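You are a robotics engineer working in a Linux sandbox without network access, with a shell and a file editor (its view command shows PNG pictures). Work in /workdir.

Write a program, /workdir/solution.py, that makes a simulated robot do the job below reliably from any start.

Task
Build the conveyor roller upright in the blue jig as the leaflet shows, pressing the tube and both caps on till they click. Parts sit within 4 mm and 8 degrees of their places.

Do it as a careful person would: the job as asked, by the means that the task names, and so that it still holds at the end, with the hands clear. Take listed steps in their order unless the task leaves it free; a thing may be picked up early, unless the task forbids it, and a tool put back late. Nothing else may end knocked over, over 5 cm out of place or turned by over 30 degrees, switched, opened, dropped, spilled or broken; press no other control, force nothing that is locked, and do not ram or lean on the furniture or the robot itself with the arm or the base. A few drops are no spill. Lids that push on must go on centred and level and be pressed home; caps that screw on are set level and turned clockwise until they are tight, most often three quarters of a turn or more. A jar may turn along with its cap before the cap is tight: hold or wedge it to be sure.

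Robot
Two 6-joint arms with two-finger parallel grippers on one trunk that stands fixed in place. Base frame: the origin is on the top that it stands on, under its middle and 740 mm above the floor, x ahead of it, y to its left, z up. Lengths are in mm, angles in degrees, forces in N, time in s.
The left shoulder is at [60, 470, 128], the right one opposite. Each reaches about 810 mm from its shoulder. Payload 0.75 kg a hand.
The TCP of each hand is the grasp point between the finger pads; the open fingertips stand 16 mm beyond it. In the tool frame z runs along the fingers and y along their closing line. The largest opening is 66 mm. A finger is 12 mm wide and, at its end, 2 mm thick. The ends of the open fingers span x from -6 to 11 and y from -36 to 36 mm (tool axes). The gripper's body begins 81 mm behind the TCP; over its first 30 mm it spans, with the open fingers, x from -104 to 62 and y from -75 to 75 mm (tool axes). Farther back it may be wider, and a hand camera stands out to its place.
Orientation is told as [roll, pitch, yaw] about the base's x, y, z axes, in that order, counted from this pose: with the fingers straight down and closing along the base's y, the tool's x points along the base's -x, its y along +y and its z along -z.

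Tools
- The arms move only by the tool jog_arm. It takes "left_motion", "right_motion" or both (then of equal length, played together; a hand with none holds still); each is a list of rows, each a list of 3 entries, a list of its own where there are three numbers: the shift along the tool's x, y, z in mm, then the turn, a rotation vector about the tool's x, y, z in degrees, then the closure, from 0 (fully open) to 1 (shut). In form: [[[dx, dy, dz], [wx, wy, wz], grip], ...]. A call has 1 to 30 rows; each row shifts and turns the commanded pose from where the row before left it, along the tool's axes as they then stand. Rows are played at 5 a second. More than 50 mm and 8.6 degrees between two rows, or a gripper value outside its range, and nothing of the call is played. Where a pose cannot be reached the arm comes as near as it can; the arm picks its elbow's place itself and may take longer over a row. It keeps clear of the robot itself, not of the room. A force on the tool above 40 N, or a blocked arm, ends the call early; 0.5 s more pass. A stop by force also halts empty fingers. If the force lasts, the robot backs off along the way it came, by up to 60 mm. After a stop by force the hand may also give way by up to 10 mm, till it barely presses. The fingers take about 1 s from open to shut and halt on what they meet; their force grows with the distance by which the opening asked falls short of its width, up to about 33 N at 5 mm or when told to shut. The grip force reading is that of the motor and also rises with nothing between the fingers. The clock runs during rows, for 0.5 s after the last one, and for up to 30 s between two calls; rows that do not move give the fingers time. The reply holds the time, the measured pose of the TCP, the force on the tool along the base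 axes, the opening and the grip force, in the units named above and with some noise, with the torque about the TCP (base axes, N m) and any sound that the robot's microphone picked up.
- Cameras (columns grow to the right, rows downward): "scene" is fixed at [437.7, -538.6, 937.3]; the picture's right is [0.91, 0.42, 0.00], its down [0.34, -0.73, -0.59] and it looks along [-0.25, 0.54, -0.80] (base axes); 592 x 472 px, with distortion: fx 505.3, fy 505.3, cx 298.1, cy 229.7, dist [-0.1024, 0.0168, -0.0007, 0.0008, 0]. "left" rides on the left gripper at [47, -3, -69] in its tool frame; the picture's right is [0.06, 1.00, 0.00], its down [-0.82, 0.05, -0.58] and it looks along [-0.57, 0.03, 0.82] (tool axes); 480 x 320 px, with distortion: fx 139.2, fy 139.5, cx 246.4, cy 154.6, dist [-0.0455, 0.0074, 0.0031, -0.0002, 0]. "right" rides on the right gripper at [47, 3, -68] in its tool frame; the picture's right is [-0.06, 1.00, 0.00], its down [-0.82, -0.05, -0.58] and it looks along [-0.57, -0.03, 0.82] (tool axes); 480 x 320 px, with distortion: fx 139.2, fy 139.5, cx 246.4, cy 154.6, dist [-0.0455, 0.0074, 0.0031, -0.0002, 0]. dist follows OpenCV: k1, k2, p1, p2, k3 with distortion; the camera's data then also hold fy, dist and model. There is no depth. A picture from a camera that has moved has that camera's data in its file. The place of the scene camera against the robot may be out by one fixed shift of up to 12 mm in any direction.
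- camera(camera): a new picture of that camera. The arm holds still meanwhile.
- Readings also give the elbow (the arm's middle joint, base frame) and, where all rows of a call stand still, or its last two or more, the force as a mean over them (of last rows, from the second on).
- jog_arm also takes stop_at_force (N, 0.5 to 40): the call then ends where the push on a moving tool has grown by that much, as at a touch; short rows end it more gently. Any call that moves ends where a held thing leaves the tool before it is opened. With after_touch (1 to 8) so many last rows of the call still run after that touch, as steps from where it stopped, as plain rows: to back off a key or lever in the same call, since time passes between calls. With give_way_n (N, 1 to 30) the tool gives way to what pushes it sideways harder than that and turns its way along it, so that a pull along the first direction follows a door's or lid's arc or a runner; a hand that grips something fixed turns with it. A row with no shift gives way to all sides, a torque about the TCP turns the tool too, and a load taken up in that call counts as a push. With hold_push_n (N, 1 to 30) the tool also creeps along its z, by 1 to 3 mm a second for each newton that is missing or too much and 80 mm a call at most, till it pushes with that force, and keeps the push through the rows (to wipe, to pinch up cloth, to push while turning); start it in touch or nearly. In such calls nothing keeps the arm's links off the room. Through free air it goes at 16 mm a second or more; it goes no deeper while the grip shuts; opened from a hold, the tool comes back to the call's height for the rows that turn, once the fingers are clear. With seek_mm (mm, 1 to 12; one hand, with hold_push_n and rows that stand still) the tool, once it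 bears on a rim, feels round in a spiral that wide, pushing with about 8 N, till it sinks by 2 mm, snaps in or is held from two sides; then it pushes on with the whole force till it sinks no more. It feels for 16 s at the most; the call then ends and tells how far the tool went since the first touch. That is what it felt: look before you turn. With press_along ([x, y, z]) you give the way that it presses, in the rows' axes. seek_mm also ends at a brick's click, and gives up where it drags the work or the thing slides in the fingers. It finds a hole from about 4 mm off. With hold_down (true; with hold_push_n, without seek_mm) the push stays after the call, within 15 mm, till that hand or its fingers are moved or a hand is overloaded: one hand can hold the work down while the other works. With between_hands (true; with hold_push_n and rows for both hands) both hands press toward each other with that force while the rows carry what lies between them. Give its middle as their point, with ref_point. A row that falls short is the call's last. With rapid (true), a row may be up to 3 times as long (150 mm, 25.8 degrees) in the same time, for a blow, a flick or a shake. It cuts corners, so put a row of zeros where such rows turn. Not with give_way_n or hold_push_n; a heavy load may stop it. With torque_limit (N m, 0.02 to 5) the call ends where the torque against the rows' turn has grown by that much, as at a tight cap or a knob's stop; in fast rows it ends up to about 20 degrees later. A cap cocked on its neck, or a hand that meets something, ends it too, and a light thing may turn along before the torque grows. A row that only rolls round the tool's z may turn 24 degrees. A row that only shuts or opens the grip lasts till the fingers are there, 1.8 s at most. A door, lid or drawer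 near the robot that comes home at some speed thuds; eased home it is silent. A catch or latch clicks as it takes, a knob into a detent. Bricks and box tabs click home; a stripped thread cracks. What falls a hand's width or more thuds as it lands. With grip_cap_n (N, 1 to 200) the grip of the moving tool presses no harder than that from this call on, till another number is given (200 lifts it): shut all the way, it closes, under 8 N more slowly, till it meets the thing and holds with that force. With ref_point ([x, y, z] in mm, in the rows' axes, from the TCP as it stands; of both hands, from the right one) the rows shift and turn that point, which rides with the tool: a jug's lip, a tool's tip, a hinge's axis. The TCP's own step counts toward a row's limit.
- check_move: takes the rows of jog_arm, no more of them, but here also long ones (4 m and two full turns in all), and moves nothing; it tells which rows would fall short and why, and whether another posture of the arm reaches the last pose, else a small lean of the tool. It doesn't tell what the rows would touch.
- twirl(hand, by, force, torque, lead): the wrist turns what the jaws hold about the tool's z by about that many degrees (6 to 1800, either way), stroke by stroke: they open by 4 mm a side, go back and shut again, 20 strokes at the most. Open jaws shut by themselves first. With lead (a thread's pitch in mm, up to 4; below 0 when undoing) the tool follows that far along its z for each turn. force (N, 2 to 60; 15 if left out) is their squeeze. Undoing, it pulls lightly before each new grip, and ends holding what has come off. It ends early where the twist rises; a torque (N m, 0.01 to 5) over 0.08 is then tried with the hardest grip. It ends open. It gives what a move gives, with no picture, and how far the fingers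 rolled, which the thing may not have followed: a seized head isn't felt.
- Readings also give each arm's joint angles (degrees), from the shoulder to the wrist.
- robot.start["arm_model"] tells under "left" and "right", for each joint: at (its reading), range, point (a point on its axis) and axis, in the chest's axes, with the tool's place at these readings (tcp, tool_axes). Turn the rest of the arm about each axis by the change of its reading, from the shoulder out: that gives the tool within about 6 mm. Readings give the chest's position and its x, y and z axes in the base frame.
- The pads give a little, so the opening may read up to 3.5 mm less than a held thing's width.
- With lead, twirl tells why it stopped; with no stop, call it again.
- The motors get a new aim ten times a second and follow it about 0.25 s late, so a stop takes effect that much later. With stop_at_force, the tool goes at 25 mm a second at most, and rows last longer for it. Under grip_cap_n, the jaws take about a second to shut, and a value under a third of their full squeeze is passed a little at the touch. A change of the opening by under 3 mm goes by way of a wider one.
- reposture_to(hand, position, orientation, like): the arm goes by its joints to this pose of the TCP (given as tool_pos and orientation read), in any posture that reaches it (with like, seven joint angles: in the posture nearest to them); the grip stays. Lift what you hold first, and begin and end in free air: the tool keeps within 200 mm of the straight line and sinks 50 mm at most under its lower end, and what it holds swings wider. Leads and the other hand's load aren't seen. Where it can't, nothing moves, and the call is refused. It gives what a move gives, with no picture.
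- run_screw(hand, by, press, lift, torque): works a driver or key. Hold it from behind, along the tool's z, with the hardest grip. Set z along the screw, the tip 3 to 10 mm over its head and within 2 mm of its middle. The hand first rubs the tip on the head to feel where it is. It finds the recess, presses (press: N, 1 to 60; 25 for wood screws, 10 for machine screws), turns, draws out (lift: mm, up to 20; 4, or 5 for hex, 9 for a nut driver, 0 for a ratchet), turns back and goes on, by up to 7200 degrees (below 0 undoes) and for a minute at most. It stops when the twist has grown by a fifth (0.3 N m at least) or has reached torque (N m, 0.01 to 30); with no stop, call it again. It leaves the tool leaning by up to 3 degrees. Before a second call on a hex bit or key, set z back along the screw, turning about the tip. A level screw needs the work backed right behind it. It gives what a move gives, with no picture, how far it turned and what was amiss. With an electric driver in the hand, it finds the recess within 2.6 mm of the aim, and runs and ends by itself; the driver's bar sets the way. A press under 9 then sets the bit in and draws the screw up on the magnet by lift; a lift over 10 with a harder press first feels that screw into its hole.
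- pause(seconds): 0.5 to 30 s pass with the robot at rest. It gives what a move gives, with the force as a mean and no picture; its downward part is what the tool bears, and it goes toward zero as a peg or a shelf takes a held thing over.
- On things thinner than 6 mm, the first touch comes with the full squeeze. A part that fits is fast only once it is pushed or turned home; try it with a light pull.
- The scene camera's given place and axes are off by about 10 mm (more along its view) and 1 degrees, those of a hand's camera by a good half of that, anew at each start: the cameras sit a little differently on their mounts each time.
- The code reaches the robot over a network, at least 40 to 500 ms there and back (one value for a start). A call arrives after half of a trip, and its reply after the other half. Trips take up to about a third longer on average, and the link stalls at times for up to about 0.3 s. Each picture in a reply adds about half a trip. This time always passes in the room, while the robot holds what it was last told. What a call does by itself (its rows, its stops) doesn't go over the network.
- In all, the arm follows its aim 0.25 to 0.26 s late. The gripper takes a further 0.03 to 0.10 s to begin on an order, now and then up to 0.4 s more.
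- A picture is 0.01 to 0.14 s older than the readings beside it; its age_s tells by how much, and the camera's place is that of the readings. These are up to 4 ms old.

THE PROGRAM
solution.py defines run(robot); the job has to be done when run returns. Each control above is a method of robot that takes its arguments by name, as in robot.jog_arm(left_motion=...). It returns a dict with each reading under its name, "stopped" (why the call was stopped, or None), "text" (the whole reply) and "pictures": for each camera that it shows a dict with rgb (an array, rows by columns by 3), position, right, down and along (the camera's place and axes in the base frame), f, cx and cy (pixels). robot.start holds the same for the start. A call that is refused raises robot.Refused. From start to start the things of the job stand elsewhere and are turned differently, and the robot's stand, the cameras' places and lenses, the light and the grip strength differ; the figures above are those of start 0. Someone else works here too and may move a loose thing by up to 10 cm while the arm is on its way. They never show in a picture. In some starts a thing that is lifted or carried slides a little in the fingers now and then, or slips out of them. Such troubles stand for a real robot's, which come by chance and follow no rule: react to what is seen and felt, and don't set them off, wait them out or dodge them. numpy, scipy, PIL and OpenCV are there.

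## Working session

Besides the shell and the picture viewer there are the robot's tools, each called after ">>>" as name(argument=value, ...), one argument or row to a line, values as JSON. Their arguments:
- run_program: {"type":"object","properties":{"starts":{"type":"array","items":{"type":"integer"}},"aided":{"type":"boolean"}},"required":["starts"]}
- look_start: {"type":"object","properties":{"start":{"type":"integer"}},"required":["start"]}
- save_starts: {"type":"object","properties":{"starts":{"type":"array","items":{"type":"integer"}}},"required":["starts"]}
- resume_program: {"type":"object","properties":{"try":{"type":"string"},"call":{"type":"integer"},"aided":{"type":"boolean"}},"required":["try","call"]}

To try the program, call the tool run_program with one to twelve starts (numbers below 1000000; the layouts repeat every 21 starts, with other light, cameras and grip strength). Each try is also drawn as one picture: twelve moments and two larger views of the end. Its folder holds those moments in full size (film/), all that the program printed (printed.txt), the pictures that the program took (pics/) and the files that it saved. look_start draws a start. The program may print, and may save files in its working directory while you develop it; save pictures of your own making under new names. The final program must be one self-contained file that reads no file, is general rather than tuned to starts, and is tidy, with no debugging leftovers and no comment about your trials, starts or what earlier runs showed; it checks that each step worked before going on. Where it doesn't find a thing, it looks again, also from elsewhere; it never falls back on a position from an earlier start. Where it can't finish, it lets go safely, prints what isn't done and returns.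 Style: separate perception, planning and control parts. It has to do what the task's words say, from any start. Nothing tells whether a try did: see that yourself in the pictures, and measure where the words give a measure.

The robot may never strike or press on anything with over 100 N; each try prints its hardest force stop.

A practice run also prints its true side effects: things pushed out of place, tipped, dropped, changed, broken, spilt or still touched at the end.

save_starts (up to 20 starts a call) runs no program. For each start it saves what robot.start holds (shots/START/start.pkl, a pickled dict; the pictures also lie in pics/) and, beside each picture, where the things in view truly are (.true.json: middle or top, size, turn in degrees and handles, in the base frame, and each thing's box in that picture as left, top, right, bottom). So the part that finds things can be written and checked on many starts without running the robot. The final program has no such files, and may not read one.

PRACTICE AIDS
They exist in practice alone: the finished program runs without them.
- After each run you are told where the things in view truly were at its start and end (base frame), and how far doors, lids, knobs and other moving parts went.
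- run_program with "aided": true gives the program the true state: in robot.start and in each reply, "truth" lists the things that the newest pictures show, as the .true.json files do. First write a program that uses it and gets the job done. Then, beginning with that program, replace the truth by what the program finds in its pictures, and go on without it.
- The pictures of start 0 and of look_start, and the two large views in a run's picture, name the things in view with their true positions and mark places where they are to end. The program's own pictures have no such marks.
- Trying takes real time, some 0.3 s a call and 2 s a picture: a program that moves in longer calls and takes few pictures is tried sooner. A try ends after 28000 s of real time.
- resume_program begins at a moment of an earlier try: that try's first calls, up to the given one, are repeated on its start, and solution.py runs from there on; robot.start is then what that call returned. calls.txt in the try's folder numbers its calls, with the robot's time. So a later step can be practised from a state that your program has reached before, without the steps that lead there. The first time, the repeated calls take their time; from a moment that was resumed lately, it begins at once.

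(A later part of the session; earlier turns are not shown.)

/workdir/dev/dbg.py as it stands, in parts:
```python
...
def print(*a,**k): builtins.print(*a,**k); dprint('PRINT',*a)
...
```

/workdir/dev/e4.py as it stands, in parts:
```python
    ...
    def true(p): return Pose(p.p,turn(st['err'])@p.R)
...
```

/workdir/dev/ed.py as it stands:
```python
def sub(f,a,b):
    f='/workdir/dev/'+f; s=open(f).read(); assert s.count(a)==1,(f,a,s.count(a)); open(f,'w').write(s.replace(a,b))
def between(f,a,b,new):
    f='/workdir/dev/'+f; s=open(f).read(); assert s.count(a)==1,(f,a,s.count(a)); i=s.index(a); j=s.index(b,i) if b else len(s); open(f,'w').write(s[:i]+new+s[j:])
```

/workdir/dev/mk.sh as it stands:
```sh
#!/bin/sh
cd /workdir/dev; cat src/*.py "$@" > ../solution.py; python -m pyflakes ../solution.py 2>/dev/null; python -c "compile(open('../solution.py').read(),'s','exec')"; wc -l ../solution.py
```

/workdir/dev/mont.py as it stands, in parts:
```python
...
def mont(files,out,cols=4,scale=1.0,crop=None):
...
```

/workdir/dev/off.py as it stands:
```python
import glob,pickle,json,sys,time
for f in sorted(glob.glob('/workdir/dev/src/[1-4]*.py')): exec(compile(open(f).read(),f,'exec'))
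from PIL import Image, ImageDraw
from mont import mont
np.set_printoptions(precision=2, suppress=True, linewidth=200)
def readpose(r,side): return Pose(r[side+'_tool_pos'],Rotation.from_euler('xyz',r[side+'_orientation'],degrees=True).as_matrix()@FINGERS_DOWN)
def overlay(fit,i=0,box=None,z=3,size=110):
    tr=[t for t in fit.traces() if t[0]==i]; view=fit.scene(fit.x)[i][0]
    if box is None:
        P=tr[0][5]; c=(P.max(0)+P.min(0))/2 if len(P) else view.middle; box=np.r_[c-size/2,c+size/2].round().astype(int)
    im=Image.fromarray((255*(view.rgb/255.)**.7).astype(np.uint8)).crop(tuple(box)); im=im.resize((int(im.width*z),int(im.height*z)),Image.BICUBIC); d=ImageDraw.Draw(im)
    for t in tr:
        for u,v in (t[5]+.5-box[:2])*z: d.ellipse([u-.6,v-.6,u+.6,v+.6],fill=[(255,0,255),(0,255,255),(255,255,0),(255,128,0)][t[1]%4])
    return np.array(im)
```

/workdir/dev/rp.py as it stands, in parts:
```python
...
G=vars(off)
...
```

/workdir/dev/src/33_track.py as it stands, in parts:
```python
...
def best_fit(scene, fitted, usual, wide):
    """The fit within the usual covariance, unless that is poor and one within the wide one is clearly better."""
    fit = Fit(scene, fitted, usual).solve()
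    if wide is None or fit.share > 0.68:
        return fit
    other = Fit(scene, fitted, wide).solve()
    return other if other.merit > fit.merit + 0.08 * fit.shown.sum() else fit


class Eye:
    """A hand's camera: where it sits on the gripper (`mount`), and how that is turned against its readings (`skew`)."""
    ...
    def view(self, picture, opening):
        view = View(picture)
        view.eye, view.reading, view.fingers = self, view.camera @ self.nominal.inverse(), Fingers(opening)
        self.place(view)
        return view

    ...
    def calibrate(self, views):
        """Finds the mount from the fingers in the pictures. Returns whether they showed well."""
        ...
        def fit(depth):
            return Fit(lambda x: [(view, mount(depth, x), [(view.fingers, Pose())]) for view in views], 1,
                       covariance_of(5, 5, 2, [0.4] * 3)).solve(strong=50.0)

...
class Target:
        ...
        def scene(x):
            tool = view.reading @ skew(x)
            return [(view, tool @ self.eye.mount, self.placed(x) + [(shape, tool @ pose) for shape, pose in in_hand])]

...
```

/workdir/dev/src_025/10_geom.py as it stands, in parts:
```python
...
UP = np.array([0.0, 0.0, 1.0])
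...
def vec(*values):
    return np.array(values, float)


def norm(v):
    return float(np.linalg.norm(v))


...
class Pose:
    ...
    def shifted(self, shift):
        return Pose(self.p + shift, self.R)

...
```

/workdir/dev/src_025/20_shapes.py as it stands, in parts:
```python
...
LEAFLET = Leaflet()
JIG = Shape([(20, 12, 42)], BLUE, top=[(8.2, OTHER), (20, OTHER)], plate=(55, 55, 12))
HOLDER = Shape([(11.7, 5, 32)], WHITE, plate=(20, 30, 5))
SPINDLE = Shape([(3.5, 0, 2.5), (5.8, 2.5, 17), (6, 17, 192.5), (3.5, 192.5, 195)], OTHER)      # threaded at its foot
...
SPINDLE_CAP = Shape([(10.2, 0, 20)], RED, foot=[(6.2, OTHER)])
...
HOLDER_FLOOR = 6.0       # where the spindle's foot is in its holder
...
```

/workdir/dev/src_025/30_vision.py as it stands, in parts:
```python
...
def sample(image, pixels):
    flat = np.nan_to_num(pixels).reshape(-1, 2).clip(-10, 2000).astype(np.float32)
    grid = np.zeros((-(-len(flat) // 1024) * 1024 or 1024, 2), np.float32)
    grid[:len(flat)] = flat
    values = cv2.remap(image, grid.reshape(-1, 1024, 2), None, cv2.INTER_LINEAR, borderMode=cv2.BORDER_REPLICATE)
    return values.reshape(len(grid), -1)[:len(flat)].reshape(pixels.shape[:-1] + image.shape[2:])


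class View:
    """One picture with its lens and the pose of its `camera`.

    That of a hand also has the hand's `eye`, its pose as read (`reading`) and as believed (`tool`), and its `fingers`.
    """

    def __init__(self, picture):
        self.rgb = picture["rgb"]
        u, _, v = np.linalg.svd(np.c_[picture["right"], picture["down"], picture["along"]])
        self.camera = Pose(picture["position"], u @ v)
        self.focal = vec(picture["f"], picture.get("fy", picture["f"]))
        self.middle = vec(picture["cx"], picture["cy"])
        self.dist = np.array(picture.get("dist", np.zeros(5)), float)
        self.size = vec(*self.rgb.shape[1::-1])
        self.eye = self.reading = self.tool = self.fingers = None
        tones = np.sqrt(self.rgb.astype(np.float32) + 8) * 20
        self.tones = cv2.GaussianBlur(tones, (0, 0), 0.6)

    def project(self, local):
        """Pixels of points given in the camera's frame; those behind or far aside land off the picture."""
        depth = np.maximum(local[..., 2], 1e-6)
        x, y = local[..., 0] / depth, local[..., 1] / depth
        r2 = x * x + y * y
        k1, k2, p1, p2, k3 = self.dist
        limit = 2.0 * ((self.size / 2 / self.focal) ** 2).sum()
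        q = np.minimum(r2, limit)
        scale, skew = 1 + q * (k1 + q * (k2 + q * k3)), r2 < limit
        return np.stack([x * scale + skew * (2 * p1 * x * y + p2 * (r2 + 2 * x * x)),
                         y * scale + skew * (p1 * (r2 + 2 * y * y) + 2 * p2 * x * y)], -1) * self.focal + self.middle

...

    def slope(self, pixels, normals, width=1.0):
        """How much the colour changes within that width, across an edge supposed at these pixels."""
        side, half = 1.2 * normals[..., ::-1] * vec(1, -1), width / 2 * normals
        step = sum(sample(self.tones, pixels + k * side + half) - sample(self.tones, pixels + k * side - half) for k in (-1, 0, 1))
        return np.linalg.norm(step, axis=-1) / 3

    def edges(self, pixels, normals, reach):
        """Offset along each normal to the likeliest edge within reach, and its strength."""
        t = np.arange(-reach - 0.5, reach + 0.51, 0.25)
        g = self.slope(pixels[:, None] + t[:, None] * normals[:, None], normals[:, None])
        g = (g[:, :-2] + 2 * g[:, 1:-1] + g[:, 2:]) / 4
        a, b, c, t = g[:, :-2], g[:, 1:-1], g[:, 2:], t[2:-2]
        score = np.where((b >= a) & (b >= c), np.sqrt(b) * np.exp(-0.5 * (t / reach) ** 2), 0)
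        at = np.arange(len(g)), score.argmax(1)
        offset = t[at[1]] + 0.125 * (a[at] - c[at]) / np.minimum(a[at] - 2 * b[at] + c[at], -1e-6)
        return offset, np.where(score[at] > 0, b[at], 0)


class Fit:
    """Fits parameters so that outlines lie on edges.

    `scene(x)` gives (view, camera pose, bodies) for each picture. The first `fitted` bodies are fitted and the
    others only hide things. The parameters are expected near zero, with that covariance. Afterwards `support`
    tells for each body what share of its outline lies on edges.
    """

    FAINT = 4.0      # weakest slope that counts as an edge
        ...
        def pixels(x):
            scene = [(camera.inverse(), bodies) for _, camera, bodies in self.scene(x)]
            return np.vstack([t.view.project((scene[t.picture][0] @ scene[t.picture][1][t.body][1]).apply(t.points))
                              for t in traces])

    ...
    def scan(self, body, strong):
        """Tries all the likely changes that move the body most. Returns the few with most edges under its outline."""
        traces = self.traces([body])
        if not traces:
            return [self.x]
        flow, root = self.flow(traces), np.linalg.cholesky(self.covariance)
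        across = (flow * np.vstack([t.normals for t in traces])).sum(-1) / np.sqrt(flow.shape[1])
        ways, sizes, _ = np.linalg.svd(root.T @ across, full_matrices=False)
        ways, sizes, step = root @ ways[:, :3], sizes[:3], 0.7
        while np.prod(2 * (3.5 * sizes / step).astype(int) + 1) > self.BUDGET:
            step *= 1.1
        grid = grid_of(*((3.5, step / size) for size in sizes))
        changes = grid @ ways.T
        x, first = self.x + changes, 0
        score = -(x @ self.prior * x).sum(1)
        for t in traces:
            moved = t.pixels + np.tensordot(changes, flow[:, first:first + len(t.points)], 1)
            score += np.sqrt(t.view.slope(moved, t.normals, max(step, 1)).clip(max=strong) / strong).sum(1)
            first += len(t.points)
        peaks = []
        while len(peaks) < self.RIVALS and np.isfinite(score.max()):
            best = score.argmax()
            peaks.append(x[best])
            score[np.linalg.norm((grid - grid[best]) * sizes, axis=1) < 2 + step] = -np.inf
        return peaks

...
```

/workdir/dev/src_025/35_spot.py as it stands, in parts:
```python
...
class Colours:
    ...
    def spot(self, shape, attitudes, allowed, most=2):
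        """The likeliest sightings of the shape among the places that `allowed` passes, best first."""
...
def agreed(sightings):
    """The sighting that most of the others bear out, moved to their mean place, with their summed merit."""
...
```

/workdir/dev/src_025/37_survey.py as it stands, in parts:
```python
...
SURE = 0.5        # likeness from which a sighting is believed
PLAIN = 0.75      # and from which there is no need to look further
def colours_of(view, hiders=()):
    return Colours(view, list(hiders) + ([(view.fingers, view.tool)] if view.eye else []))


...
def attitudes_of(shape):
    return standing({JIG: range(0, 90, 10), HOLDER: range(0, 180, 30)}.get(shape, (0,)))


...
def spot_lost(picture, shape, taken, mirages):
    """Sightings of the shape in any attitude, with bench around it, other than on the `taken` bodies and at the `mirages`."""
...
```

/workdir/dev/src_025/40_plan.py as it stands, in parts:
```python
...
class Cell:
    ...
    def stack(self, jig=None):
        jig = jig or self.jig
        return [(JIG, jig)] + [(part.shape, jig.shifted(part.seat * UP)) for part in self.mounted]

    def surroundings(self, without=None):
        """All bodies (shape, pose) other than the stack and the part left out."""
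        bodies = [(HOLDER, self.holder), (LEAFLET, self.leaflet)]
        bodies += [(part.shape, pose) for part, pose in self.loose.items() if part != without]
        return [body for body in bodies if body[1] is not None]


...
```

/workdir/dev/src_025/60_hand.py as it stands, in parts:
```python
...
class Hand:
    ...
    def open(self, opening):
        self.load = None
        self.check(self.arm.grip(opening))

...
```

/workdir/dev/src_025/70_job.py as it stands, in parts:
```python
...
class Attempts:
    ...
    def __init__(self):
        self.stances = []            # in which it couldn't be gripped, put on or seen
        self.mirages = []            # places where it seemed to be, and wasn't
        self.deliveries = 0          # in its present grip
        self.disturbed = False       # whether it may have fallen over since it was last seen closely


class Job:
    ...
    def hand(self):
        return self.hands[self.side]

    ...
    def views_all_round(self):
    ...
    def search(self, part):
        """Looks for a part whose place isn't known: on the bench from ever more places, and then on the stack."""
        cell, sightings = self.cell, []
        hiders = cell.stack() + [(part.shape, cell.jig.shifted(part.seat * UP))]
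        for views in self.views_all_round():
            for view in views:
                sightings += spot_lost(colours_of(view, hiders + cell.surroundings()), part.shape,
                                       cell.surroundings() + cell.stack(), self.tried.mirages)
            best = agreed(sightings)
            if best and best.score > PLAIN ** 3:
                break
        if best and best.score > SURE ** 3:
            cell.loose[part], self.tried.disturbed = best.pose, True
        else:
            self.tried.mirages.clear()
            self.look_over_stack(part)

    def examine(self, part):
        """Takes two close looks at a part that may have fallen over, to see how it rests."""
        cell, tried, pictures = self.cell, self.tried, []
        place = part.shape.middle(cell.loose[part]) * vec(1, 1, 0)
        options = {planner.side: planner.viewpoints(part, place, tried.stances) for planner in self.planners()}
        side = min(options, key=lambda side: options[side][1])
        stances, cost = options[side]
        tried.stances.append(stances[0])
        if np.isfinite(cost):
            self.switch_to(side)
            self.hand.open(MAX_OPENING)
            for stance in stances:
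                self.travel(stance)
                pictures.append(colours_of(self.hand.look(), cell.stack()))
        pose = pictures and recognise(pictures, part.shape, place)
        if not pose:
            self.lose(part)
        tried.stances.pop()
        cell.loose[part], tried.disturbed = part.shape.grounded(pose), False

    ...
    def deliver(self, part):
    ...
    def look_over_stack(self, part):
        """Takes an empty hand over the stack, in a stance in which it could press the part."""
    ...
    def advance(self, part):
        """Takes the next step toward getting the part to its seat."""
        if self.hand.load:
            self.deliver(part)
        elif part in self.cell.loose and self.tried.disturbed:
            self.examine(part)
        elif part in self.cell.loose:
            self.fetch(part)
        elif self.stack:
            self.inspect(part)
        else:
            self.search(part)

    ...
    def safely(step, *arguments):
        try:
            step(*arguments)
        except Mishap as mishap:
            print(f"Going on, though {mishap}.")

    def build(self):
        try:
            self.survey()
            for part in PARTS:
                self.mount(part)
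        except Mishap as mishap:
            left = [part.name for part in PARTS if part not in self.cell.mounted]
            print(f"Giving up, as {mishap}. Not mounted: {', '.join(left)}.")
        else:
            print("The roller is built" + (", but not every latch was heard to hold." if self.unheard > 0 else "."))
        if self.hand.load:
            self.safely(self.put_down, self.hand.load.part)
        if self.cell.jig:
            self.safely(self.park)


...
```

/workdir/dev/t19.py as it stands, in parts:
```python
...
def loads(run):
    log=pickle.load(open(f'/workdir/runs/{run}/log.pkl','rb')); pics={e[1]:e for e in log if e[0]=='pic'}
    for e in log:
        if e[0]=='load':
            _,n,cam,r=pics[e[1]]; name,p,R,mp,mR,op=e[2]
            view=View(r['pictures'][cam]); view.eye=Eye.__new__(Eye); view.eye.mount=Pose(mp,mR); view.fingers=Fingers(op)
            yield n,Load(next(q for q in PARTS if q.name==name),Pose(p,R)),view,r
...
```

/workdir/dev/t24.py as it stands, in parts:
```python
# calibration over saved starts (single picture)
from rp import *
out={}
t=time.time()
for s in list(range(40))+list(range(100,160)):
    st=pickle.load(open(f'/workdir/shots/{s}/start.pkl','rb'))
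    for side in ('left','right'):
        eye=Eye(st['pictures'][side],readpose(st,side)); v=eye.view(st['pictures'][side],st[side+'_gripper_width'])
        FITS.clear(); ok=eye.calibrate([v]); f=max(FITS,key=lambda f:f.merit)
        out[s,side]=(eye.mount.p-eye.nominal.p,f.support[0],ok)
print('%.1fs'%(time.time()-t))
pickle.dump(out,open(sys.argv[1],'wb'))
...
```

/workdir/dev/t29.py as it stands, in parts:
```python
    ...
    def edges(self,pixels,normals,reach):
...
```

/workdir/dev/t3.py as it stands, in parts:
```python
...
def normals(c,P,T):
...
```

```bash
cd /workdir/dev; python - <<'EOF'
from ed import *
between('src/30_vision.py','''        tones = np.sqrt(self.rgb.astype(np.float32) + 8) * 20''','''    def project(''','''        self.plain = cv2.GaussianBlur(self.rgb.astype(np.float32), (0, 0), 0.6)
        self.tones = 20 * np.sqrt(self.plain + 8)      # in which edges count alike in shade and in light

''')
between('src/30_vision.py','''    def slope(self, pixels, normals, width=1.0):''','''class Fit:''','''    def edges(self, pixels, normals, reach):
        """Offset along each normal to the likeliest edge within reach, and its strength."""
        t = np.arange(-reach - 0.5, reach + 0.51, 0.25)
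        across = pixels[:, None] + t[:, None] * normals[:, None]
        strength, g = slope(self.tones, across[:, 2:-2], normals[:, None]), slope(self.plain, across, normals[:, None])
        g = (g[:, :-2] + 2 * g[:, 1:-1] + g[:, 2:]) / 4
        a, b, c, t = g[:, :-2], g[:, 1:-1], g[:, 2:], t[2:-2]
        score = np.where((b >= a) & (b >= c), np.sqrt(strength) * np.exp(-0.5 * (t / reach) ** 2), 0)
        at = np.arange(len(g)), score.argmax(1)
        offset = t[at[1]] + 0.125 * (a[at] - c[at]) / np.minimum(a[at] - 2 * b[at] + c[at], -1e-6)
        return offset, np.where(score[at] > 0, strength[at], 0)


''')
sub('src/30_vision.py','''class View:''','''def slope(image, pixels, normals, width=1.0):
    """How much the colour changes within that width, across an edge supposed at these pixels."""
    side, half = 1.2 * normals[..., ::-1] * vec(1, -1), width / 2 * normals
    step = sum(sample(image, pixels + k * side + half) - sample(image, pixels + k * side - half) for k in (-1, 0, 1))
    return np.linalg.norm(step, axis=-1) / 3


class View:''')
sub('src/30_vision.py','t.view.slope(moved,','slope(t.view.tones, moved,')
sub('src/20_shapes.py','plate=(55, 55, 12)','plate=(54.2, 54.2, 12)')
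sub('src/33_track.py','fit.merit + 0.08 * fit.shown.sum() else fit','fit.merit + max(0.08 * fit.shown.sum(), 9) else fit')
EOF
cat > /tmp/p1.py <<'EOF'
SPINDLE_CAP.cylinders=[(9.9,0,20)]
EOF
cat > /tmp/p2.py <<'EOF'
SPINDLE_CAP.cylinders=[(10.2,0,19),(9.5,19,20)]
EOF
cat > /tmp/p3.py <<'EOF'
SPINDLE_CAP.cylinders=[(9.6,0,20)]
EOF
(python t29.py 0 028 021 > /tmp/a 2>&1; PATCH=/tmp/p1.py python t29.py 0 028 021 > /tmp/a0 2>&1 ) & PATCH=/tmp/p2.py python t29.py 0 028 021 > /tmp/a1 2>&1; PATCH=/tmp/p3.py python t29.py 0 028 021 > /tmp/a2 2>&1; wait; cat /tmp/a; grep -h "red cap" /tmp/a0 /tmp/a1 /tmp/a2; python - <<'EOF'
import json,glob
for t in json.load(open(glob.glob('/workdir/shots/1/pics/*scene.true.json')[0]))['things']: print(t['name'],t.get('size'))
EOF
```

```text
Still running in the background as job /tmp/bash_jobs.1000/37ad5c84468e (pid 9330).
```

```bash
cat /tmp/bash_jobs.1000/37ad5c84468e/stdout /tmp/bash_jobs.1000/37ad5c84468e/stderr
```

```text
power 0.0 mount [ 1.66 -1.22 -2.66  0.97] [3.94 3.64 5.   0.02]
err x y z | load z | base z | load share, target share, tilt
spindle     17 [-0.8 -0.8  2.   0.9 -1.  77.4 76.1 -0.4] [2.7 1.2 1.7 1.4 1.7 4.8 6.  1.2]
pulley      17 [ 0.2 -0.2  1.6  0.2 -1.4 71.1 83.1 -0.9] [1.2 0.7 2.3 1.7 2.5 4.8 7.6 0.8]
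tube        17 [-0.5 -0.   3.7  0.9 -2.8 86.7 69.4 -0.2] [0.7 0.9 2.9 1.3 3.1 3.2 6.2 0.7]
yellow cap  17 [ 0.4 -0.2  1.3  0.8 -0.5 79.2 85.  -0.8] [1.2 1.  1.  1.9 1.9 5.  7.4 1. ]
red cap     17 [ 0.6 -0.2 -2.9 -1.4  1.5 84.5 76.5 -2.7] [1.  0.5 1.  1.7 1.6 8.4 4.3 1.6]
red cap     17 [-0.2 -0.2 -1.6 -0.1  1.5 79.5 76.5 -2. ] [1.1 0.6 1.6 1.8 1.6 7.8 4.3 2.7]
red cap     17 [ 0.6 -0.1 -2.2 -0.7  1.5 70.4 76.5  0.9] [1.7 0.6 2.5 2.8 1.6 4.8 4.3 4.5]
red cap     17 [-0.2 -0.2 -1.1  0.4  1.5 79.4 76.5 -0.6] [2.2 0.6 2.7 3.  1.6 7.1 4.3 4. ]
steel spindle [12.0, 12.0, 195.0]
black drive pulley [50.0, 50.0, 46.0]
roller tube [50.0, 50.0, 100.0]
yellow bearing cap [50.0, 50.0, 28.0]
red spindle cap [21.0, 21.0, 20.0]
```

```bash
cd /workdir/dev; python - <<'EOF'
from ed import *
sub('src/70_job.py','''        self.deliveries = 0          # in its present grip
''','''        self.deliveries = 0          # in its present grip
        self.searches = 0            # that found nothing on the bench
''')
between('src/70_job.py','''        """Looks for a part whose place isn't known''','''    def examine(''','''        """Looks for a part whose place isn't known: on the bench from ever more places, then in the holder and on the stack."""
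        cell, tried, sightings = self.cell, self.tried, []
        hiders = cell.surroundings() + cell.stack() + [(part.shape, cell.jig.shifted(part.seat * UP))]
        for views in self.views_all_round():
            for view in views:
                sightings += spot_lost(colours_of(view, hiders), part.shape, cell.surroundings() + cell.stack(), tried.mirages)
            best = agreed(sightings)
            if best and best.score > PLAIN ** 3:
                break
        if best and best.score > SURE ** 3:
            cell.loose[part], tried.disturbed = best.pose, True
            return
        tried.searches, tried.disturbed = tried.searches + 1, False
        if tried.searches % 3 == 0:
            tried.mirages.clear()
        if part.shape is SPINDLE and cell.holder and tried.searches % 2:
            cell.loose[part] = cell.holder.shifted(HOLDER_FLOOR * UP)
        else:
            self.look_over_stack(part)

''')
sub('src/70_job.py','''        if self.hand.load:
            self.deliver(part)
        elif part in''','''        if self.hand.load:
            self.deliver(part)
        elif part.clicks and self.open_latches < 0:      # one more has snapped shut than the mounted parts have
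            self.cell.mounted.append(part)
        elif part in''')
sub('src/70_job.py','''        if self.hand.load:
            self.safely(self.put_down, self.hand.load.part)
        if self.cell.jig:
            self.safely(self.park)
''','''        if self.cell.jig:
            self.clear_hands()
''')
sub('src/70_job.py','''    def build(self):''','''    def clear_hands(self):
        if self.hand.load:
            self.safely(self.put_down, self.hand.load.part)
        self.safely(self.park)
        if self.hand.load:
            self.safely(self.hand.set_down)
            self.safely(self.park)

    def build(self):''')
EOF
grep -n "self.stack" src/70_job.py
```

```text
32:        self.stack = None            # the stack as a Target, while the hand is at it
62:        hand, self.stack = self.hand, None
81:        if hand.load and self.stack and hand.is_through(self.stack, hand.load.part.gates[0]):
259:        self.stack = Target(self.hand.eye, self.cell.stack(known), 4 if known else 7)
275:        hand.watch(self.stack, part.gates[0])
276:        hand.peep(self.stack, yaw)
277:        self.jigs[self.side] = self.stack.base
281:        self.hand.thread(self.stack, yaw)
282:        self.hand.push_home(self.stack)
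300:        hand, stack, self.stack = self.hand, self.stack, None
314:            self.stack = stack
320:        hand, stack = self.hand, self.stack
338:        elif self.stack:
```

```bash
cd /workdir/dev; ./mk.sh dbg.py; python t24.py /tmp/cal.pkl
```

```text
2255 ../solution.py
303.7s
low [((128, 'right'), array([-2.6,  3.3,  5.2]), 0.82), ((146, 'right'), array([ 1.1, -1.4,  2.9]), 0.8), ((149, 'right'), array([ 1.7, -1.1, -4.4]), 0.85)]
[ 0.29 -0.09 -1.3 ] [4.65 3.13 5.96] [-12.61 -10.85 -20.01] [12.4   8.49 12.79]
```

>>> run_program(
  starts=[52,53,54,55,56,57,58,59,60,61,62,63],
  aided=true,
)

```text
start 52: the program ran to its end; ended at 392 s after 287 calls; force stops 0; side effects: none; picture: runs/029_start52/film.png
truly, at the start (base frame, mm): steel spindle middle [20.0, -260.0, 104.0], turned 90.0 degrees; black drive pulley middle [198.0, -160.0, 23.0], turned 55.0 degrees; roller tube middle [198.0, 203.0, 50.0], turned -84.0 degrees; yellow bearing cap middle [218.0, 284.0, 14.0], turned -94.0 degrees; red spindle cap middle [100.0, -139.0, 10.0], turned 59.0 degrees
truly, at the end (base frame, mm): steel spindle middle [75.0, 40.0, 110.0], turned 75.0 degrees; black drive pulley middle [75.0, 40.0, 65.0], turned 113.0 degrees; roller tube middle [75.0, 40.0, 124.0], turned -116.0 degrees; yellow bearing cap middle [75.0, 40.0, 174.0], turned -154.0 degrees; red spindle cap middle [75.0, 40.0, 201.0], turned 59.0 degrees
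The roller is built.

start 53: the program ran to its end; ended at 1014 s after 392 calls; force stops 0; side effects: none; picture: runs/029_start53/film.png
truly, at the start (base frame, mm): steel spindle middle [70.0, -310.0, 104.0], turned 90.0 degrees; black drive pulley middle [80.0, -209.0, 23.0], turned -19.0 degrees; roller tube middle [233.0, 184.0, 50.0], turned 57.0 degrees; yellow bearing cap middle [45.0, 299.0, 14.0], turned -48.0 degrees; red spindle cap middle [116.0, 128.0, 10.0], turned 124.0 degrees
truly, at the end (base frame, mm): steel spindle middle [67.0, -314.0, 104.0], turned 90.0 degrees; black drive pulley middle [80.0, -209.0, 23.0], turned -19.0 degrees; roller tube middle [233.0, 184.0, 50.0], turned 57.0 degrees
Trying again: the spindle isn't where it was.
Trying again: the spindle isn't where it seemed to be.
Trying again: the spindle isn't where it seemed to be.
Trying again: the spindle isn't where it seemed to be.
Trying again: the spindle isn't where it seemed to be.
Trying again: the spindle isn't where it seemed to be.
Trying again: the spindle isn't where it seemed to be.
Trying again: the spindle isn't where it seemed to be.
Trying again: the spindle isn't where it seemed to be.
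Trying again: the spindle isn't where it seemed to be.
Trying again: the spindle isn't where it seemed to be.
Trying again: the spindle isn't where it seemed to be.
Trying again: the spindle isn't where it seemed to be.
Trying again: the spindle isn't where it seemed to be.
Trying again: the spindle isn't where it seemed to be.
Giving up, as the spindle couldn't be mounted. Not mounted: spindle, pulley, tube, yellow cap, red cap.

start 54: the program ran to its end; ended at 357 s after 282 calls; force stops 0; side effects: none; picture: runs/029_start54/film.png
truly, at the start (base frame, mm): steel spindle middle [488.0, 445.0, 104.0], turned -135.0 degrees; black drive pulley middle [495.0, 346.0, 23.0], turned 3.0 degrees; roller tube middle [170.0, -54.0, 50.0], turned 39.0 degrees; yellow bearing cap middle [104.0, 212.0, 14.0], turned -79.0 degrees; red spindle cap middle [295.0, 171.0, 10.0], turned -143.0 degrees; leaflet middle [514.0, 132.0, 133.0], turned -134.0 degrees
truly, at the end (base frame, mm): steel spindle middle [237.0, 272.0, 110.0], turned -177.0 degrees; black drive pulley middle [236.0, 272.0, 65.0], turned -25.0 degrees; roller tube middle [236.0, 272.0, 124.0], turned 54.0 degrees; yellow bearing cap middle [236.0, 272.0, 174.0], turned -46.0 degrees; red spindle cap middle [237.0, 272.0, 201.0], turned -138.0 degrees; leaflet middle [514.0, 132.0, 133.0], turned -134.0 degrees
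The roller is built.

start 55: the program ran to its end; ended at 381 s after 304 calls; force stops 0; side effects: none; picture: runs/029_start55/film.png
truly, at the start (base frame, mm): steel spindle middle [70.0, -260.0, 104.0], turned 90.0 degrees; black drive pulley middle [119.0, -182.0, 23.0], turned -21.0 degrees; roller tube middle [325.0, 128.0, 50.0], turned -24.0 degrees; yellow bearing cap middle [231.0, 207.0, 14.0], turned -3.0 degrees; red spindle cap middle [221.0, -167.0, 10.0], turned -131.0 degrees
truly, at the end (base frame, mm): steel spindle middle [125.0, 40.0, 110.0], turned 93.0 degrees; black drive pulley middle [124.0, 40.0, 65.0], turned 2.0 degrees; roller tube middle [124.0, 40.0, 124.0], turned -54.0 degrees; yellow bearing cap middle [124.0, 40.0, 174.0], turned -17.0 degrees; red spindle cap middle [125.0, 40.0, 201.0], turned -112.0 degrees
Trying again: the camera doesn't show what was expected.
The roller is built.

start 56: the program ran to its end; ended at 390 s after 324 calls; force stops 0; side effects: none; picture: runs/029_start56/film.png
truly, at the start (base frame, mm): steel spindle middle [20.0, -260.0, 104.0], turned 90.0 degrees; black drive pulley middle [190.0, -151.0, 23.0], turned 113.0 degrees; roller tube middle [161.0, 117.0, 50.0], turned 109.0 degrees; yellow bearing cap middle [28.0, 226.0, 14.0], turned 106.0 degrees; red spindle cap middle [64.0, -60.0, 10.0], turned 15.0 degrees
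truly, at the end (base frame, mm): steel spindle middle [75.0, 40.0, 110.0], turned 76.0 degrees; black drive pulley middle [75.0, 40.0, 65.0], turned 92.0 degrees; roller tube middle [75.0, 40.0, 124.0], turned 96.0 degrees; yellow bearing cap middle [75.0, 40.0, 174.0], turned 121.0 degrees; red spindle cap middle [75.0, 40.0, 201.0], turned 14.0 degrees
The roller is built.

start 57: the program ran to its end; ended at 383 s after 275 calls; force stops 0; side effects: none; picture: runs/029_start57/film.png
truly, at the start (base frame, mm): steel spindle middle [488.0, 375.0, 104.0], turned -135.0 degrees; black drive pulley middle [334.0, 315.0, 23.0], turned -123.0 degrees; roller tube middle [148.0, -25.0, 50.0], turned 149.0 degrees; yellow bearing cap middle [92.0, 244.0, 14.0], turned 32.0 degrees; red spindle cap middle [128.0, 73.0, 10.0], turned 178.0 degrees; leaflet middle [459.0, 92.0, 133.0], turned -131.0 degrees
truly, at the end (base frame, mm): steel spindle middle [237.0, 202.0, 110.0], turned 178.0 degrees; black drive pulley middle [237.0, 201.0, 65.0], turned -153.0 degrees; roller tube middle [237.0, 201.0, 124.0], turned 167.0 degrees; yellow bearing cap middle [237.0, 201.0, 174.0], turned 74.0 degrees; red spindle cap middle [237.0, 202.0, 201.0], turned -165.0 degrees
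The roller is built.

start 58: the program ran to its end; ended at 394 s after 278 calls; force stops 0; side effects: none; picture: runs/029_start58/film.png
truly, at the start (base frame, mm): steel spindle middle [488.0, 375.0, 104.0], turned -135.0 degrees; black drive pulley middle [341.0, 407.0, 23.0], turned -68.0 degrees; roller tube middle [108.0, 95.0, 50.0], turned 105.0 degrees; yellow bearing cap middle [76.0, -169.0, 14.0], turned -134.0 degrees; red spindle cap middle [519.0, 280.0, 10.0], turned 104.0 degrees
truly, at the end (base frame, mm): steel spindle middle [237.0, 202.0, 110.0], turned 178.0 degrees; black drive pulley middle [237.0, 201.0, 65.0], turned -114.0 degrees; roller tube middle [237.0, 201.0, 124.0], turned 133.0 degrees; yellow bearing cap middle [237.0, 201.0, 174.0], turned -105.0 degrees; red spindle cap middle [237.0, 202.0, 201.0], turned 28.0 degrees
The roller is built.

start 59: the program ran to its end; ended at 399 s after 325 calls; force stops 0; side effects: none; picture: runs/029_start59/film.png
truly, at the start (base frame, mm): steel spindle middle [70.0, -260.0, 104.0], turned 90.0 degrees; black drive pulley middle [212.0, -319.0, 23.0], turned -52.0 degrees; roller tube middle [122.0, 155.0, 50.0], turned 128.0 degrees; yellow bearing cap middle [315.0, 224.0, 14.0], turned -94.0 degrees; red spindle cap middle [272.0, -115.0, 10.0], turned -139.0 degrees
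truly, at the end (base frame, mm): steel spindle middle [125.0, 40.0, 110.0], turned 91.0 degrees; black drive pulley middle [125.0, 40.0, 65.0], turned 11.0 degrees; roller tube middle [125.0, 40.0, 124.0], turned 127.0 degrees; yellow bearing cap middle [125.0, 40.0, 174.0], turned -155.0 degrees; red spindle cap middle [125.0, 40.0, 201.0], turned -107.0 degrees
Trying again: the camera doesn't show what was expected.
The roller is built.

start 60: the program ran to its end; ended at 353 s after 269 calls; force stops 0; side effects: none; picture: runs/029_start60/film.png
truly, at the start (base frame, mm): steel spindle middle [488.0, 375.0, 104.0], turned -135.0 degrees; black drive pulley middle [372.0, 173.0, 23.0], turned -167.0 degrees; roller tube middle [154.0, -65.0, 50.0], turned 21.0 degrees; yellow bearing cap middle [86.0, 127.0, 14.0], turned 71.0 degrees; red spindle cap middle [139.0, 74.0, 10.0], turned 139.0 degrees
truly, at the end (base frame, mm): steel spindle middle [237.0, 202.0, 110.0], turned 179.0 degrees; black drive pulley middle [237.0, 202.0, 65.0], turned 177.0 degrees; roller tube middle [237.0, 202.0, 124.0], turned 37.0 degrees; yellow bearing cap middle [237.0, 202.0, 174.0], turned 84.0 degrees; red spindle cap middle [237.0, 202.0, 201.0], turned 155.0 degrees
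The roller is built.

start 61: the program ran to its end; ended at 1276 s after 493 calls; force stops 0; side effects: none; picture: runs/029_start61/film.png
truly, at the start (base frame, mm): steel spindle middle [488.0, 375.0, 104.0], turned -135.0 degrees; black drive pulley middle [110.0, 287.0, 23.0], turned -15.0 degrees; roller tube middle [164.0, 59.0, 50.0], turned 66.0 degrees; yellow bearing cap middle [204.0, -142.0, 14.0], turned 121.0 degrees; red spindle cap middle [311.0, 281.0, 10.0], turned 146.0 degrees
truly, at the end (base frame, mm): steel spindle middle [237.0, 201.0, 110.0], turned 177.0 degrees; black drive pulley middle [-6.0, 352.0, 24.0], turned 66.0 degrees; roller tube middle [164.0, 59.0, 50.0], turned 66.0 degrees; yellow bearing cap middle [204.0, -142.0, 14.0], turned 121.0 degrees; red spindle cap middle [311.0, 281.0, 10.0], turned 146.0 degrees
Trying again: the pulley left the fingers.
Trying again: the pulley isn't where it seemed to be.
Trying again: the pulley isn't where it seemed to be.
Trying again: the pulley can't be reached.
Trying again: the pulley can't be reached.
Trying again: the pulley can't be reached.
Trying again: the pulley can't be reached.
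Trying again: the pulley can't be reached.
Trying again: the pulley can't be reached.
Trying again: the pulley isn't where it seemed to be.
Trying again: the pulley can't be reached.
Giving up, as the pulley couldn't be mounted. Not mounted: pulley, tube, yellow cap, red cap.

start 62: the program ran to its end; ended at 449 s after 297 calls; force stops 0; side effects: none; picture: runs/029_start62/film.png
truly, at the start (base frame, mm): steel spindle middle [488.0, 375.0, 104.0], turned -135.0 degrees; black drive pulley middle [179.0, 107.0, 23.0], turned -109.0 degrees; roller tube middle [88.0, 68.0, 50.0], turned -135.0 degrees; yellow bearing cap middle [274.0, 4.0, 14.0], turned -30.0 degrees; red spindle cap middle [549.0, 277.0, 10.0], turned 33.0 degrees
truly, at the end (base frame, mm): steel spindle middle [237.0, 202.0, 110.0], turned 178.0 degrees; black drive pulley middle [236.0, 202.0, 65.0], turned -45.0 degrees; roller tube middle [236.0, 202.0, 124.0], turned -105.0 degrees; yellow bearing cap middle [236.0, 202.0, 174.0], turned -1.0 degrees; red spindle cap middle [237.0, 202.0, 201.0], turned -13.0 degrees
The roller is built.

start 63: the program ran to its end; ended at 551 s after 373 calls; force stops 0; side effects: none; picture: runs/029_start63/film.png
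truly, at the start (base frame, mm): steel spindle middle [20.0, -260.0, 104.0], turned 90.0 degrees; black drive pulley middle [198.0, -257.0, 23.0], turned 83.0 degrees; roller tube middle [184.0, -149.0, 50.0], turned 144.0 degrees; yellow bearing cap middle [143.0, 116.0, 14.0], turned 69.0 degrees; red spindle cap middle [94.0, -254.0, 10.0], turned 130.0 degrees
truly, at the end (base frame, mm): steel spindle middle [75.0, 40.0, 110.0], turned 91.0 degrees; black drive pulley middle [75.0, 40.0, 65.0], turned 143.0 degrees; roller tube middle [75.0, 40.0, 124.0], turned 77.0 degrees; yellow bearing cap middle [75.0, 40.0, 174.0], turned 136.0 degrees; red spindle cap middle [75.0, 40.0, 201.0], turned -163.0 degrees
Trying again: the tube left the fingers.
Trying again: the camera doesn't show what was expected.
Trying again: the yellow cap isn't where it was.
The roller is built.
```

```bash
cd /workdir/runs/029_start53; grep -v "^      " debug.txt | cut -c1-230 | head -40; python -c "
from PIL import Image
import glob
fs=sorted(glob.glob('ov_008*')); print(fs)
ims=[Image.open(f) for f in fs]
w=sum(i.width for i in ims); m=Image.new('RGB',(w,ims[0].height)); x=0
for i in ims: m.paste(i,(x,0)); x+=i.width
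m.save('/tmp/m.png')"
```

```text
   grip 66.0 -> 66.0 0.1
   grip 66.0 -> 66.0 0.2
mount [ 57.5  -5.4 -65.9] [ 0.2 -0.  -0.2] [0.7]
mount [ 49.2   7.4 -66.8] [ 0.   0.5 -0.3] [0.6]
survey jig [120.3 -11.4   0. ] leaflet (array([-215.,   -5.,    0.]), 90) skews [array([-1.5,  2.1,  1.8]), array([-0. ,  1.2, -0.9])]
    pulley [  75.2 -207.8    0. ] ([80.0, -209.0, 23.0], 0)
    tube [229.1 184.4   0. ] ([233.0, 184.0, 50.0], 0)
    yellow cap [ 38.3 294.8   0. ] ([45.0, 299.0, 14.0], 0)
    red cap [109.  127.8   0. ] ([116.0, 128.0, 10.0], 0)
    spindle [ -41.6 -260.     6. ] ([70.0, -310.0, 104.0], 0)
== fetch spindle left real 85 truth ([70.0, -310.0, 104.0], 0)
  plan ('right', 0.1, array([ -43.1, -257.4,  156. ,  120. ,    0. ]), True) pose [ -41.6 -260.     6. ] [0. 0. 1.]
   grip 34 -> 34.1 0.1
  pic8 target False d [ 6.3 -0.2  0.1] yaw 0.0 dskew [-0.9 -0.5  0. ] own [ 0. -0.  0.] sup [ 0 20] [79 75] skew [-0.   1.2 -0.9] base [ -41.6 -260.     0. ]
  pic8 target False d [ 7.2 -0.   0.1] yaw 0.0 dskew [ 0.1 -0.   0. ] own [-0.   0.1  0. ] sup [ 2 17] [80 75] skew [-0.   1.2 -0.9] base [ -41.6 -260.     0. ]
PRINT Trying again: the spindle isn't where it was.
   grip 66.0 -> 66.0 0.0
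== search spindle right real 113 truth ([70.0, -310.0, 104.0], 0)
== examine spindle right real 166 truth ([70.0, -310.0, 104.0], 0)
   grip 66.0 -> 66.0 0.1
PRINT Trying again: the spindle isn't where it seemed to be.
   grip 66.0 -> 66.0 0.1
== search spindle left real 188 truth ([70.0, -310.0, 104.0], 0)
== examine spindle left real 226 truth ([70.0, -310.0, 104.0], 0)
   grip 66.0 -> 66.0 0.0
PRINT Trying again: the spindle isn't where it seemed to be.
   grip 66.0 -> 66.0 0.1
== search spindle right real 248 truth ([70.0, -310.0, 104.0], 0)
== examine spindle right real 292 truth ([70.0, -310.0, 104.0], 0)
   grip 66.0 -> 66.0 0.0
PRINT Trying again: the spindle isn't where it seemed to be.
   grip 66.0 -> 66.0 0.1
== search spindle right real 310 truth ([70.0, -310.0, 104.0], 0)
== examine spindle right real 344 truth ([70.0, -310.0, 104.0], 0)
   grip 66.0 -> 66.0 0.1
PRINT Trying again: the spindle isn't where it seemed to be.
   grip 66.0 -> 66.0 0.0
== search spindle right real 362 truth ([70.0, -310.0, 104.0], 0)
== examine spindle right real 393 truth ([70.0, -310.0, 104.0], 0)
   grip 66.0 -> 66.0 0.1
['ov_008_T1.jpg', 'ov_008_T2.jpg']
```

View /tmp/m.png

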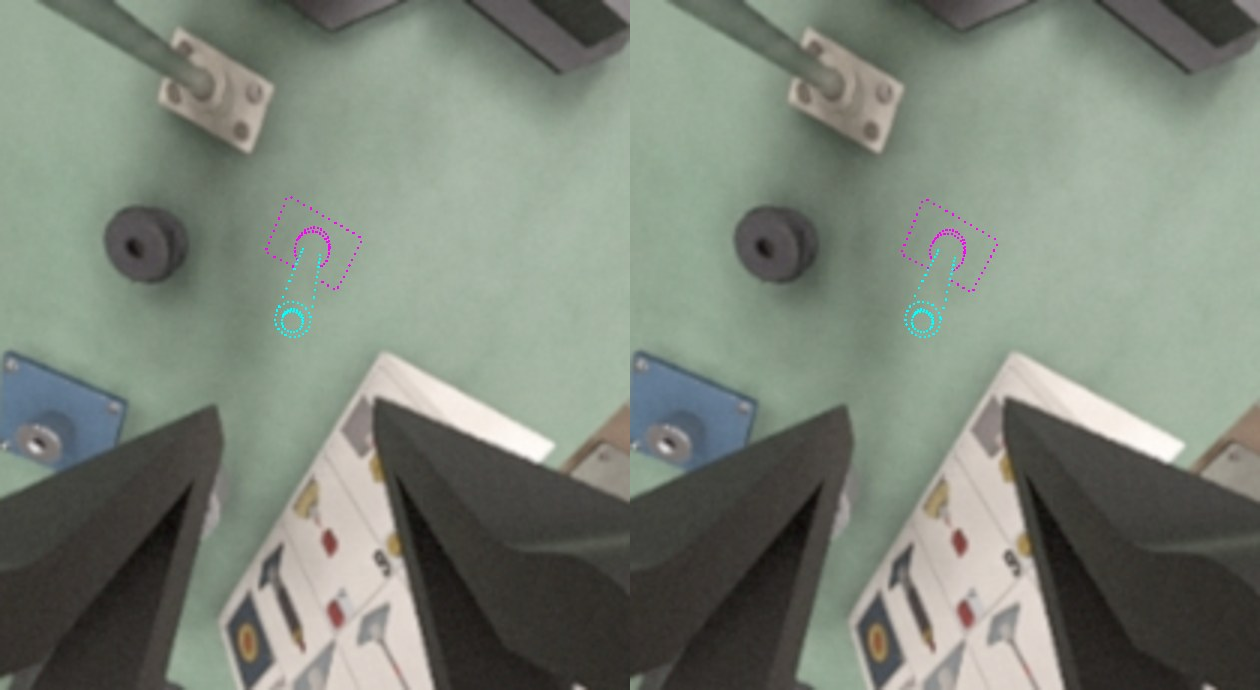

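```bash
cd /workdir/dev; cat t20.py | head -30; cat > t31.py <<'EOF'
# survey sightings of one shape in a logged run
from rp import *
def survey_views(run):
    log=pickle.load(open(f'/workdir/runs/{run}/log.pkl','rb')); pics=[e for e in log if e[0]=='pic']; eyes={}; views=[]
    sts={pics[e[1]-1][2]:pickle.loads(e[2]) for e in log[::-1] if e[0]=='target'}
    for _,n,cam,r in pics:
        if cam=='scene': views.append(View(r['pictures'][cam])); break
        if cam not in eyes: eyes[cam]=Eye(r['pictures'][cam],readpose(r,cam))
        views.append(eyes[cam].view(r['pictures'][cam],66.))
    for e in eyes.values(): e.calibrate([v for v in views if v.eye is e])
    truth={}
    for e in pics[:7]:
        for t in e[3].get('truth') or []: truth.setdefault(t['name'].split()[0],t['centre'])
    return views,truth
if __name__=='__main__':
    views,truth=survey_views(sys.argv[1]); shape=G[sys.argv[2]]; ims=[]; print(truth)
    for i,v in enumerate(views):
        c=colours_of(v); im=Image.fromarray(v.rgb); d=ImageDraw.Draw(im)
        for s in c.spot(shape,attitudes_of(shape),in_work_area,most=3):
            print(i,s.place,'%.2f %.1f'%(s.score,s.error)); u,w=c.pixels(s.place); d.ellipse([u-14,w-14,u+14,w+14],outline=(255,0,255)); d.text((u+15,w),'%.2f'%s.score,fill=(255,0,255))
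        ims.append(np.array(im.resize((592,400))))
    mont(ims,'/tmp/m.png',3,1)
EOF
python t31.py 029_start53 HOLDER
```

```text
from rp import *
def views(run):
    """(n, view, reply) for all hand pictures, with the eye's state from the nearest logged target."""
    log=pickle.load(open(f'/workdir/runs/{run}/log.pkl','rb'))
    sts=[(e[1],pickle.loads(e[2]),next(p[2] for p in log if p[0]=='pic' and p[1]==e[1])) for e in log if e[0]=='target']
    for e in log:
        if e[0]=='pic' and e[2]!='scene':
            _,n,cam,r=e
            c=[s for s in sts if s[2]==cam]
            if not c: continue
            st=min(c,key=lambda s:abs(s[0]-n))[1]; op=st['opening'] if any(s[0]==n for s in c) else 66.
            eye=Eye.__new__(Eye); eye.nominal=Pose(*st['nominal']); eye.mount=Pose(*st['mount']); eye.skew=Pose(R=st['skew']); eye.skews=[rotvec(st['skew'])]
            yield n,eye.view(r['pictures'][cam],op),r
if __name__=='__main__':
  for n,view,r in views('021_start12'):
    if n not in (18,19,20,21,22,23,24): continue
    pic=colours_of(view); place=vec(409,306,0)
    near=place+level_grid(30,30,2)
    s=pic.likeness(PULLEY,Pose(),near); i=s.argmax()
    ins,within=pic.match(PULLEY,Pose(),near[i:i+1])
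    ly=[pic.likeness(PULLEY,a,place+level_grid(40,40,4)).max() for a in fallen(PULLEY)]
    top=pic.pixels(near[i]+circle(13,46,8)[0])
    print(n,view.camera.p,'standing',near[i],s[i].round(2),'in sight',ins,'within',within,'lying',max(ly).round(2),'grey',pic.at(top,GREY).mean(),'dark',pic.at(top,DARK).mean(),sample(view.rgb,top).mean(0))Traceback (most recent call last):
  File "/workdir/dev/t31.py", line 16, in <module>
    views,truth=survey_views(sys.argv[1]); shape=G[sys.argv[2]]; ims=[]; print(truth)
                ~~~~~~~~~~~~^^^^^^^^^^^^^
  File "/workdir/dev/t31.py", line 8, in survey_views
    if cam not in eyes: eyes[cam]=Eye(r['pictures'][cam],readpose(r,cam))
                                                         ~~~~~~~~^^^^^^^
  File "/workdir/dev/off.py", line 6, in readpose
    def readpose(r,side): return Pose(r[side+'_tool_pos'],Rotation.from_euler('xyz',r[side+'_orientation'],degrees=True).as_matrix()@FINGERS_DOWN)
                                      ~^^^^^^^^^^^^^^^^^^
KeyError: 'left_tool_pos'
```

View /tmp/m.png

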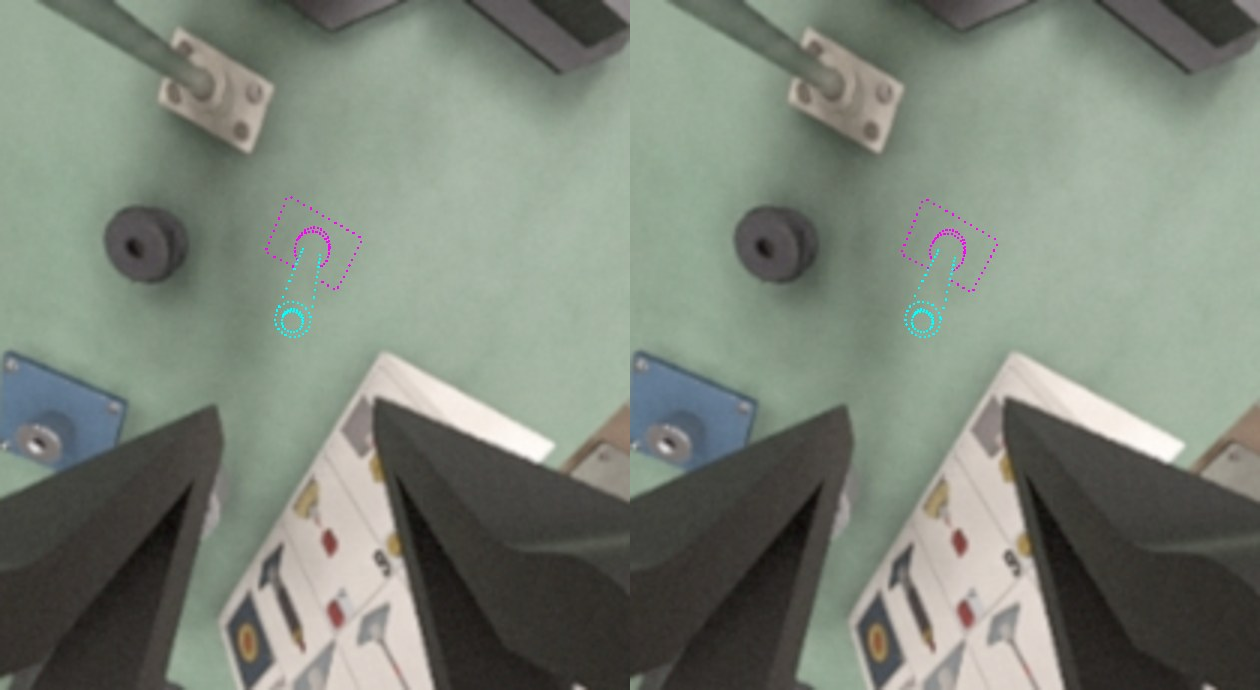

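```bash
cd /workdir/dev; python - <<'EOF'
from ed import *
sub('t31.py',"Eye(r['pictures'][cam],readpose(r,cam))","Eye(S0['pictures'][cam],readpose(S0,cam))")
sub('t31.py',"def survey_views","S0=pickle.load(open('/workdir/shots/0/start.pkl','rb'))\ndef survey_views")
sub('t31.py',"    sts={pics[e[1]-1][2]:pickle.loads(e[2]) for e in log[::-1] if e[0]=='target'}\n","")
EOF
python t31.py 029_start53 HOLDER
```

```text
{'steel': [70.0, -310.0, 104.0], 'black': [80.0, -209.0, 23.0], 'roller': [233.0, 184.0, 50.0], 'yellow': [45.0, 299.0, 14.0], 'red': [116.0, 128.0, 10.0], 'leaflet': [-208.0, -4.0, 133.0]}
0 [501.44  19.1    0.  ] 0.21 25.5
1 [-102.5   -12.81    0.  ] 0.48 23.8
1 [ 114.06 -344.27    0.  ] 0.32 38.2
1 [  59.93 -342.55    0.  ] 0.28 39.1
2 [  52.33 -336.51    0.  ] 0.43 30.9
2 [-128.69   61.83    0.  ] 0.46 14.8
2 [-128.44  -28.11    0.  ] 0.43 17.4
3 [521.86 293.48   0.  ] 0.37 49.8
4 [-101.92   14.69    0.  ] 0.35 23.7
4 [ 30.   -33.57   0.  ] 0.29 17.4
5 [  70.66 -302.67    0.  ] 0.69 10.3
5 [-123.72 -184.95    0.  ] 0.48 13.0
5 [-126.26  -93.11    0.  ] 0.43 14.2
6 [  75.92 -282.49    0.  ] 0.57 79.8
6 [-128.25 -180.12    0.  ] 0.57 83.4
6 [-116.29   21.38    0.  ] 0.51 73.8
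```

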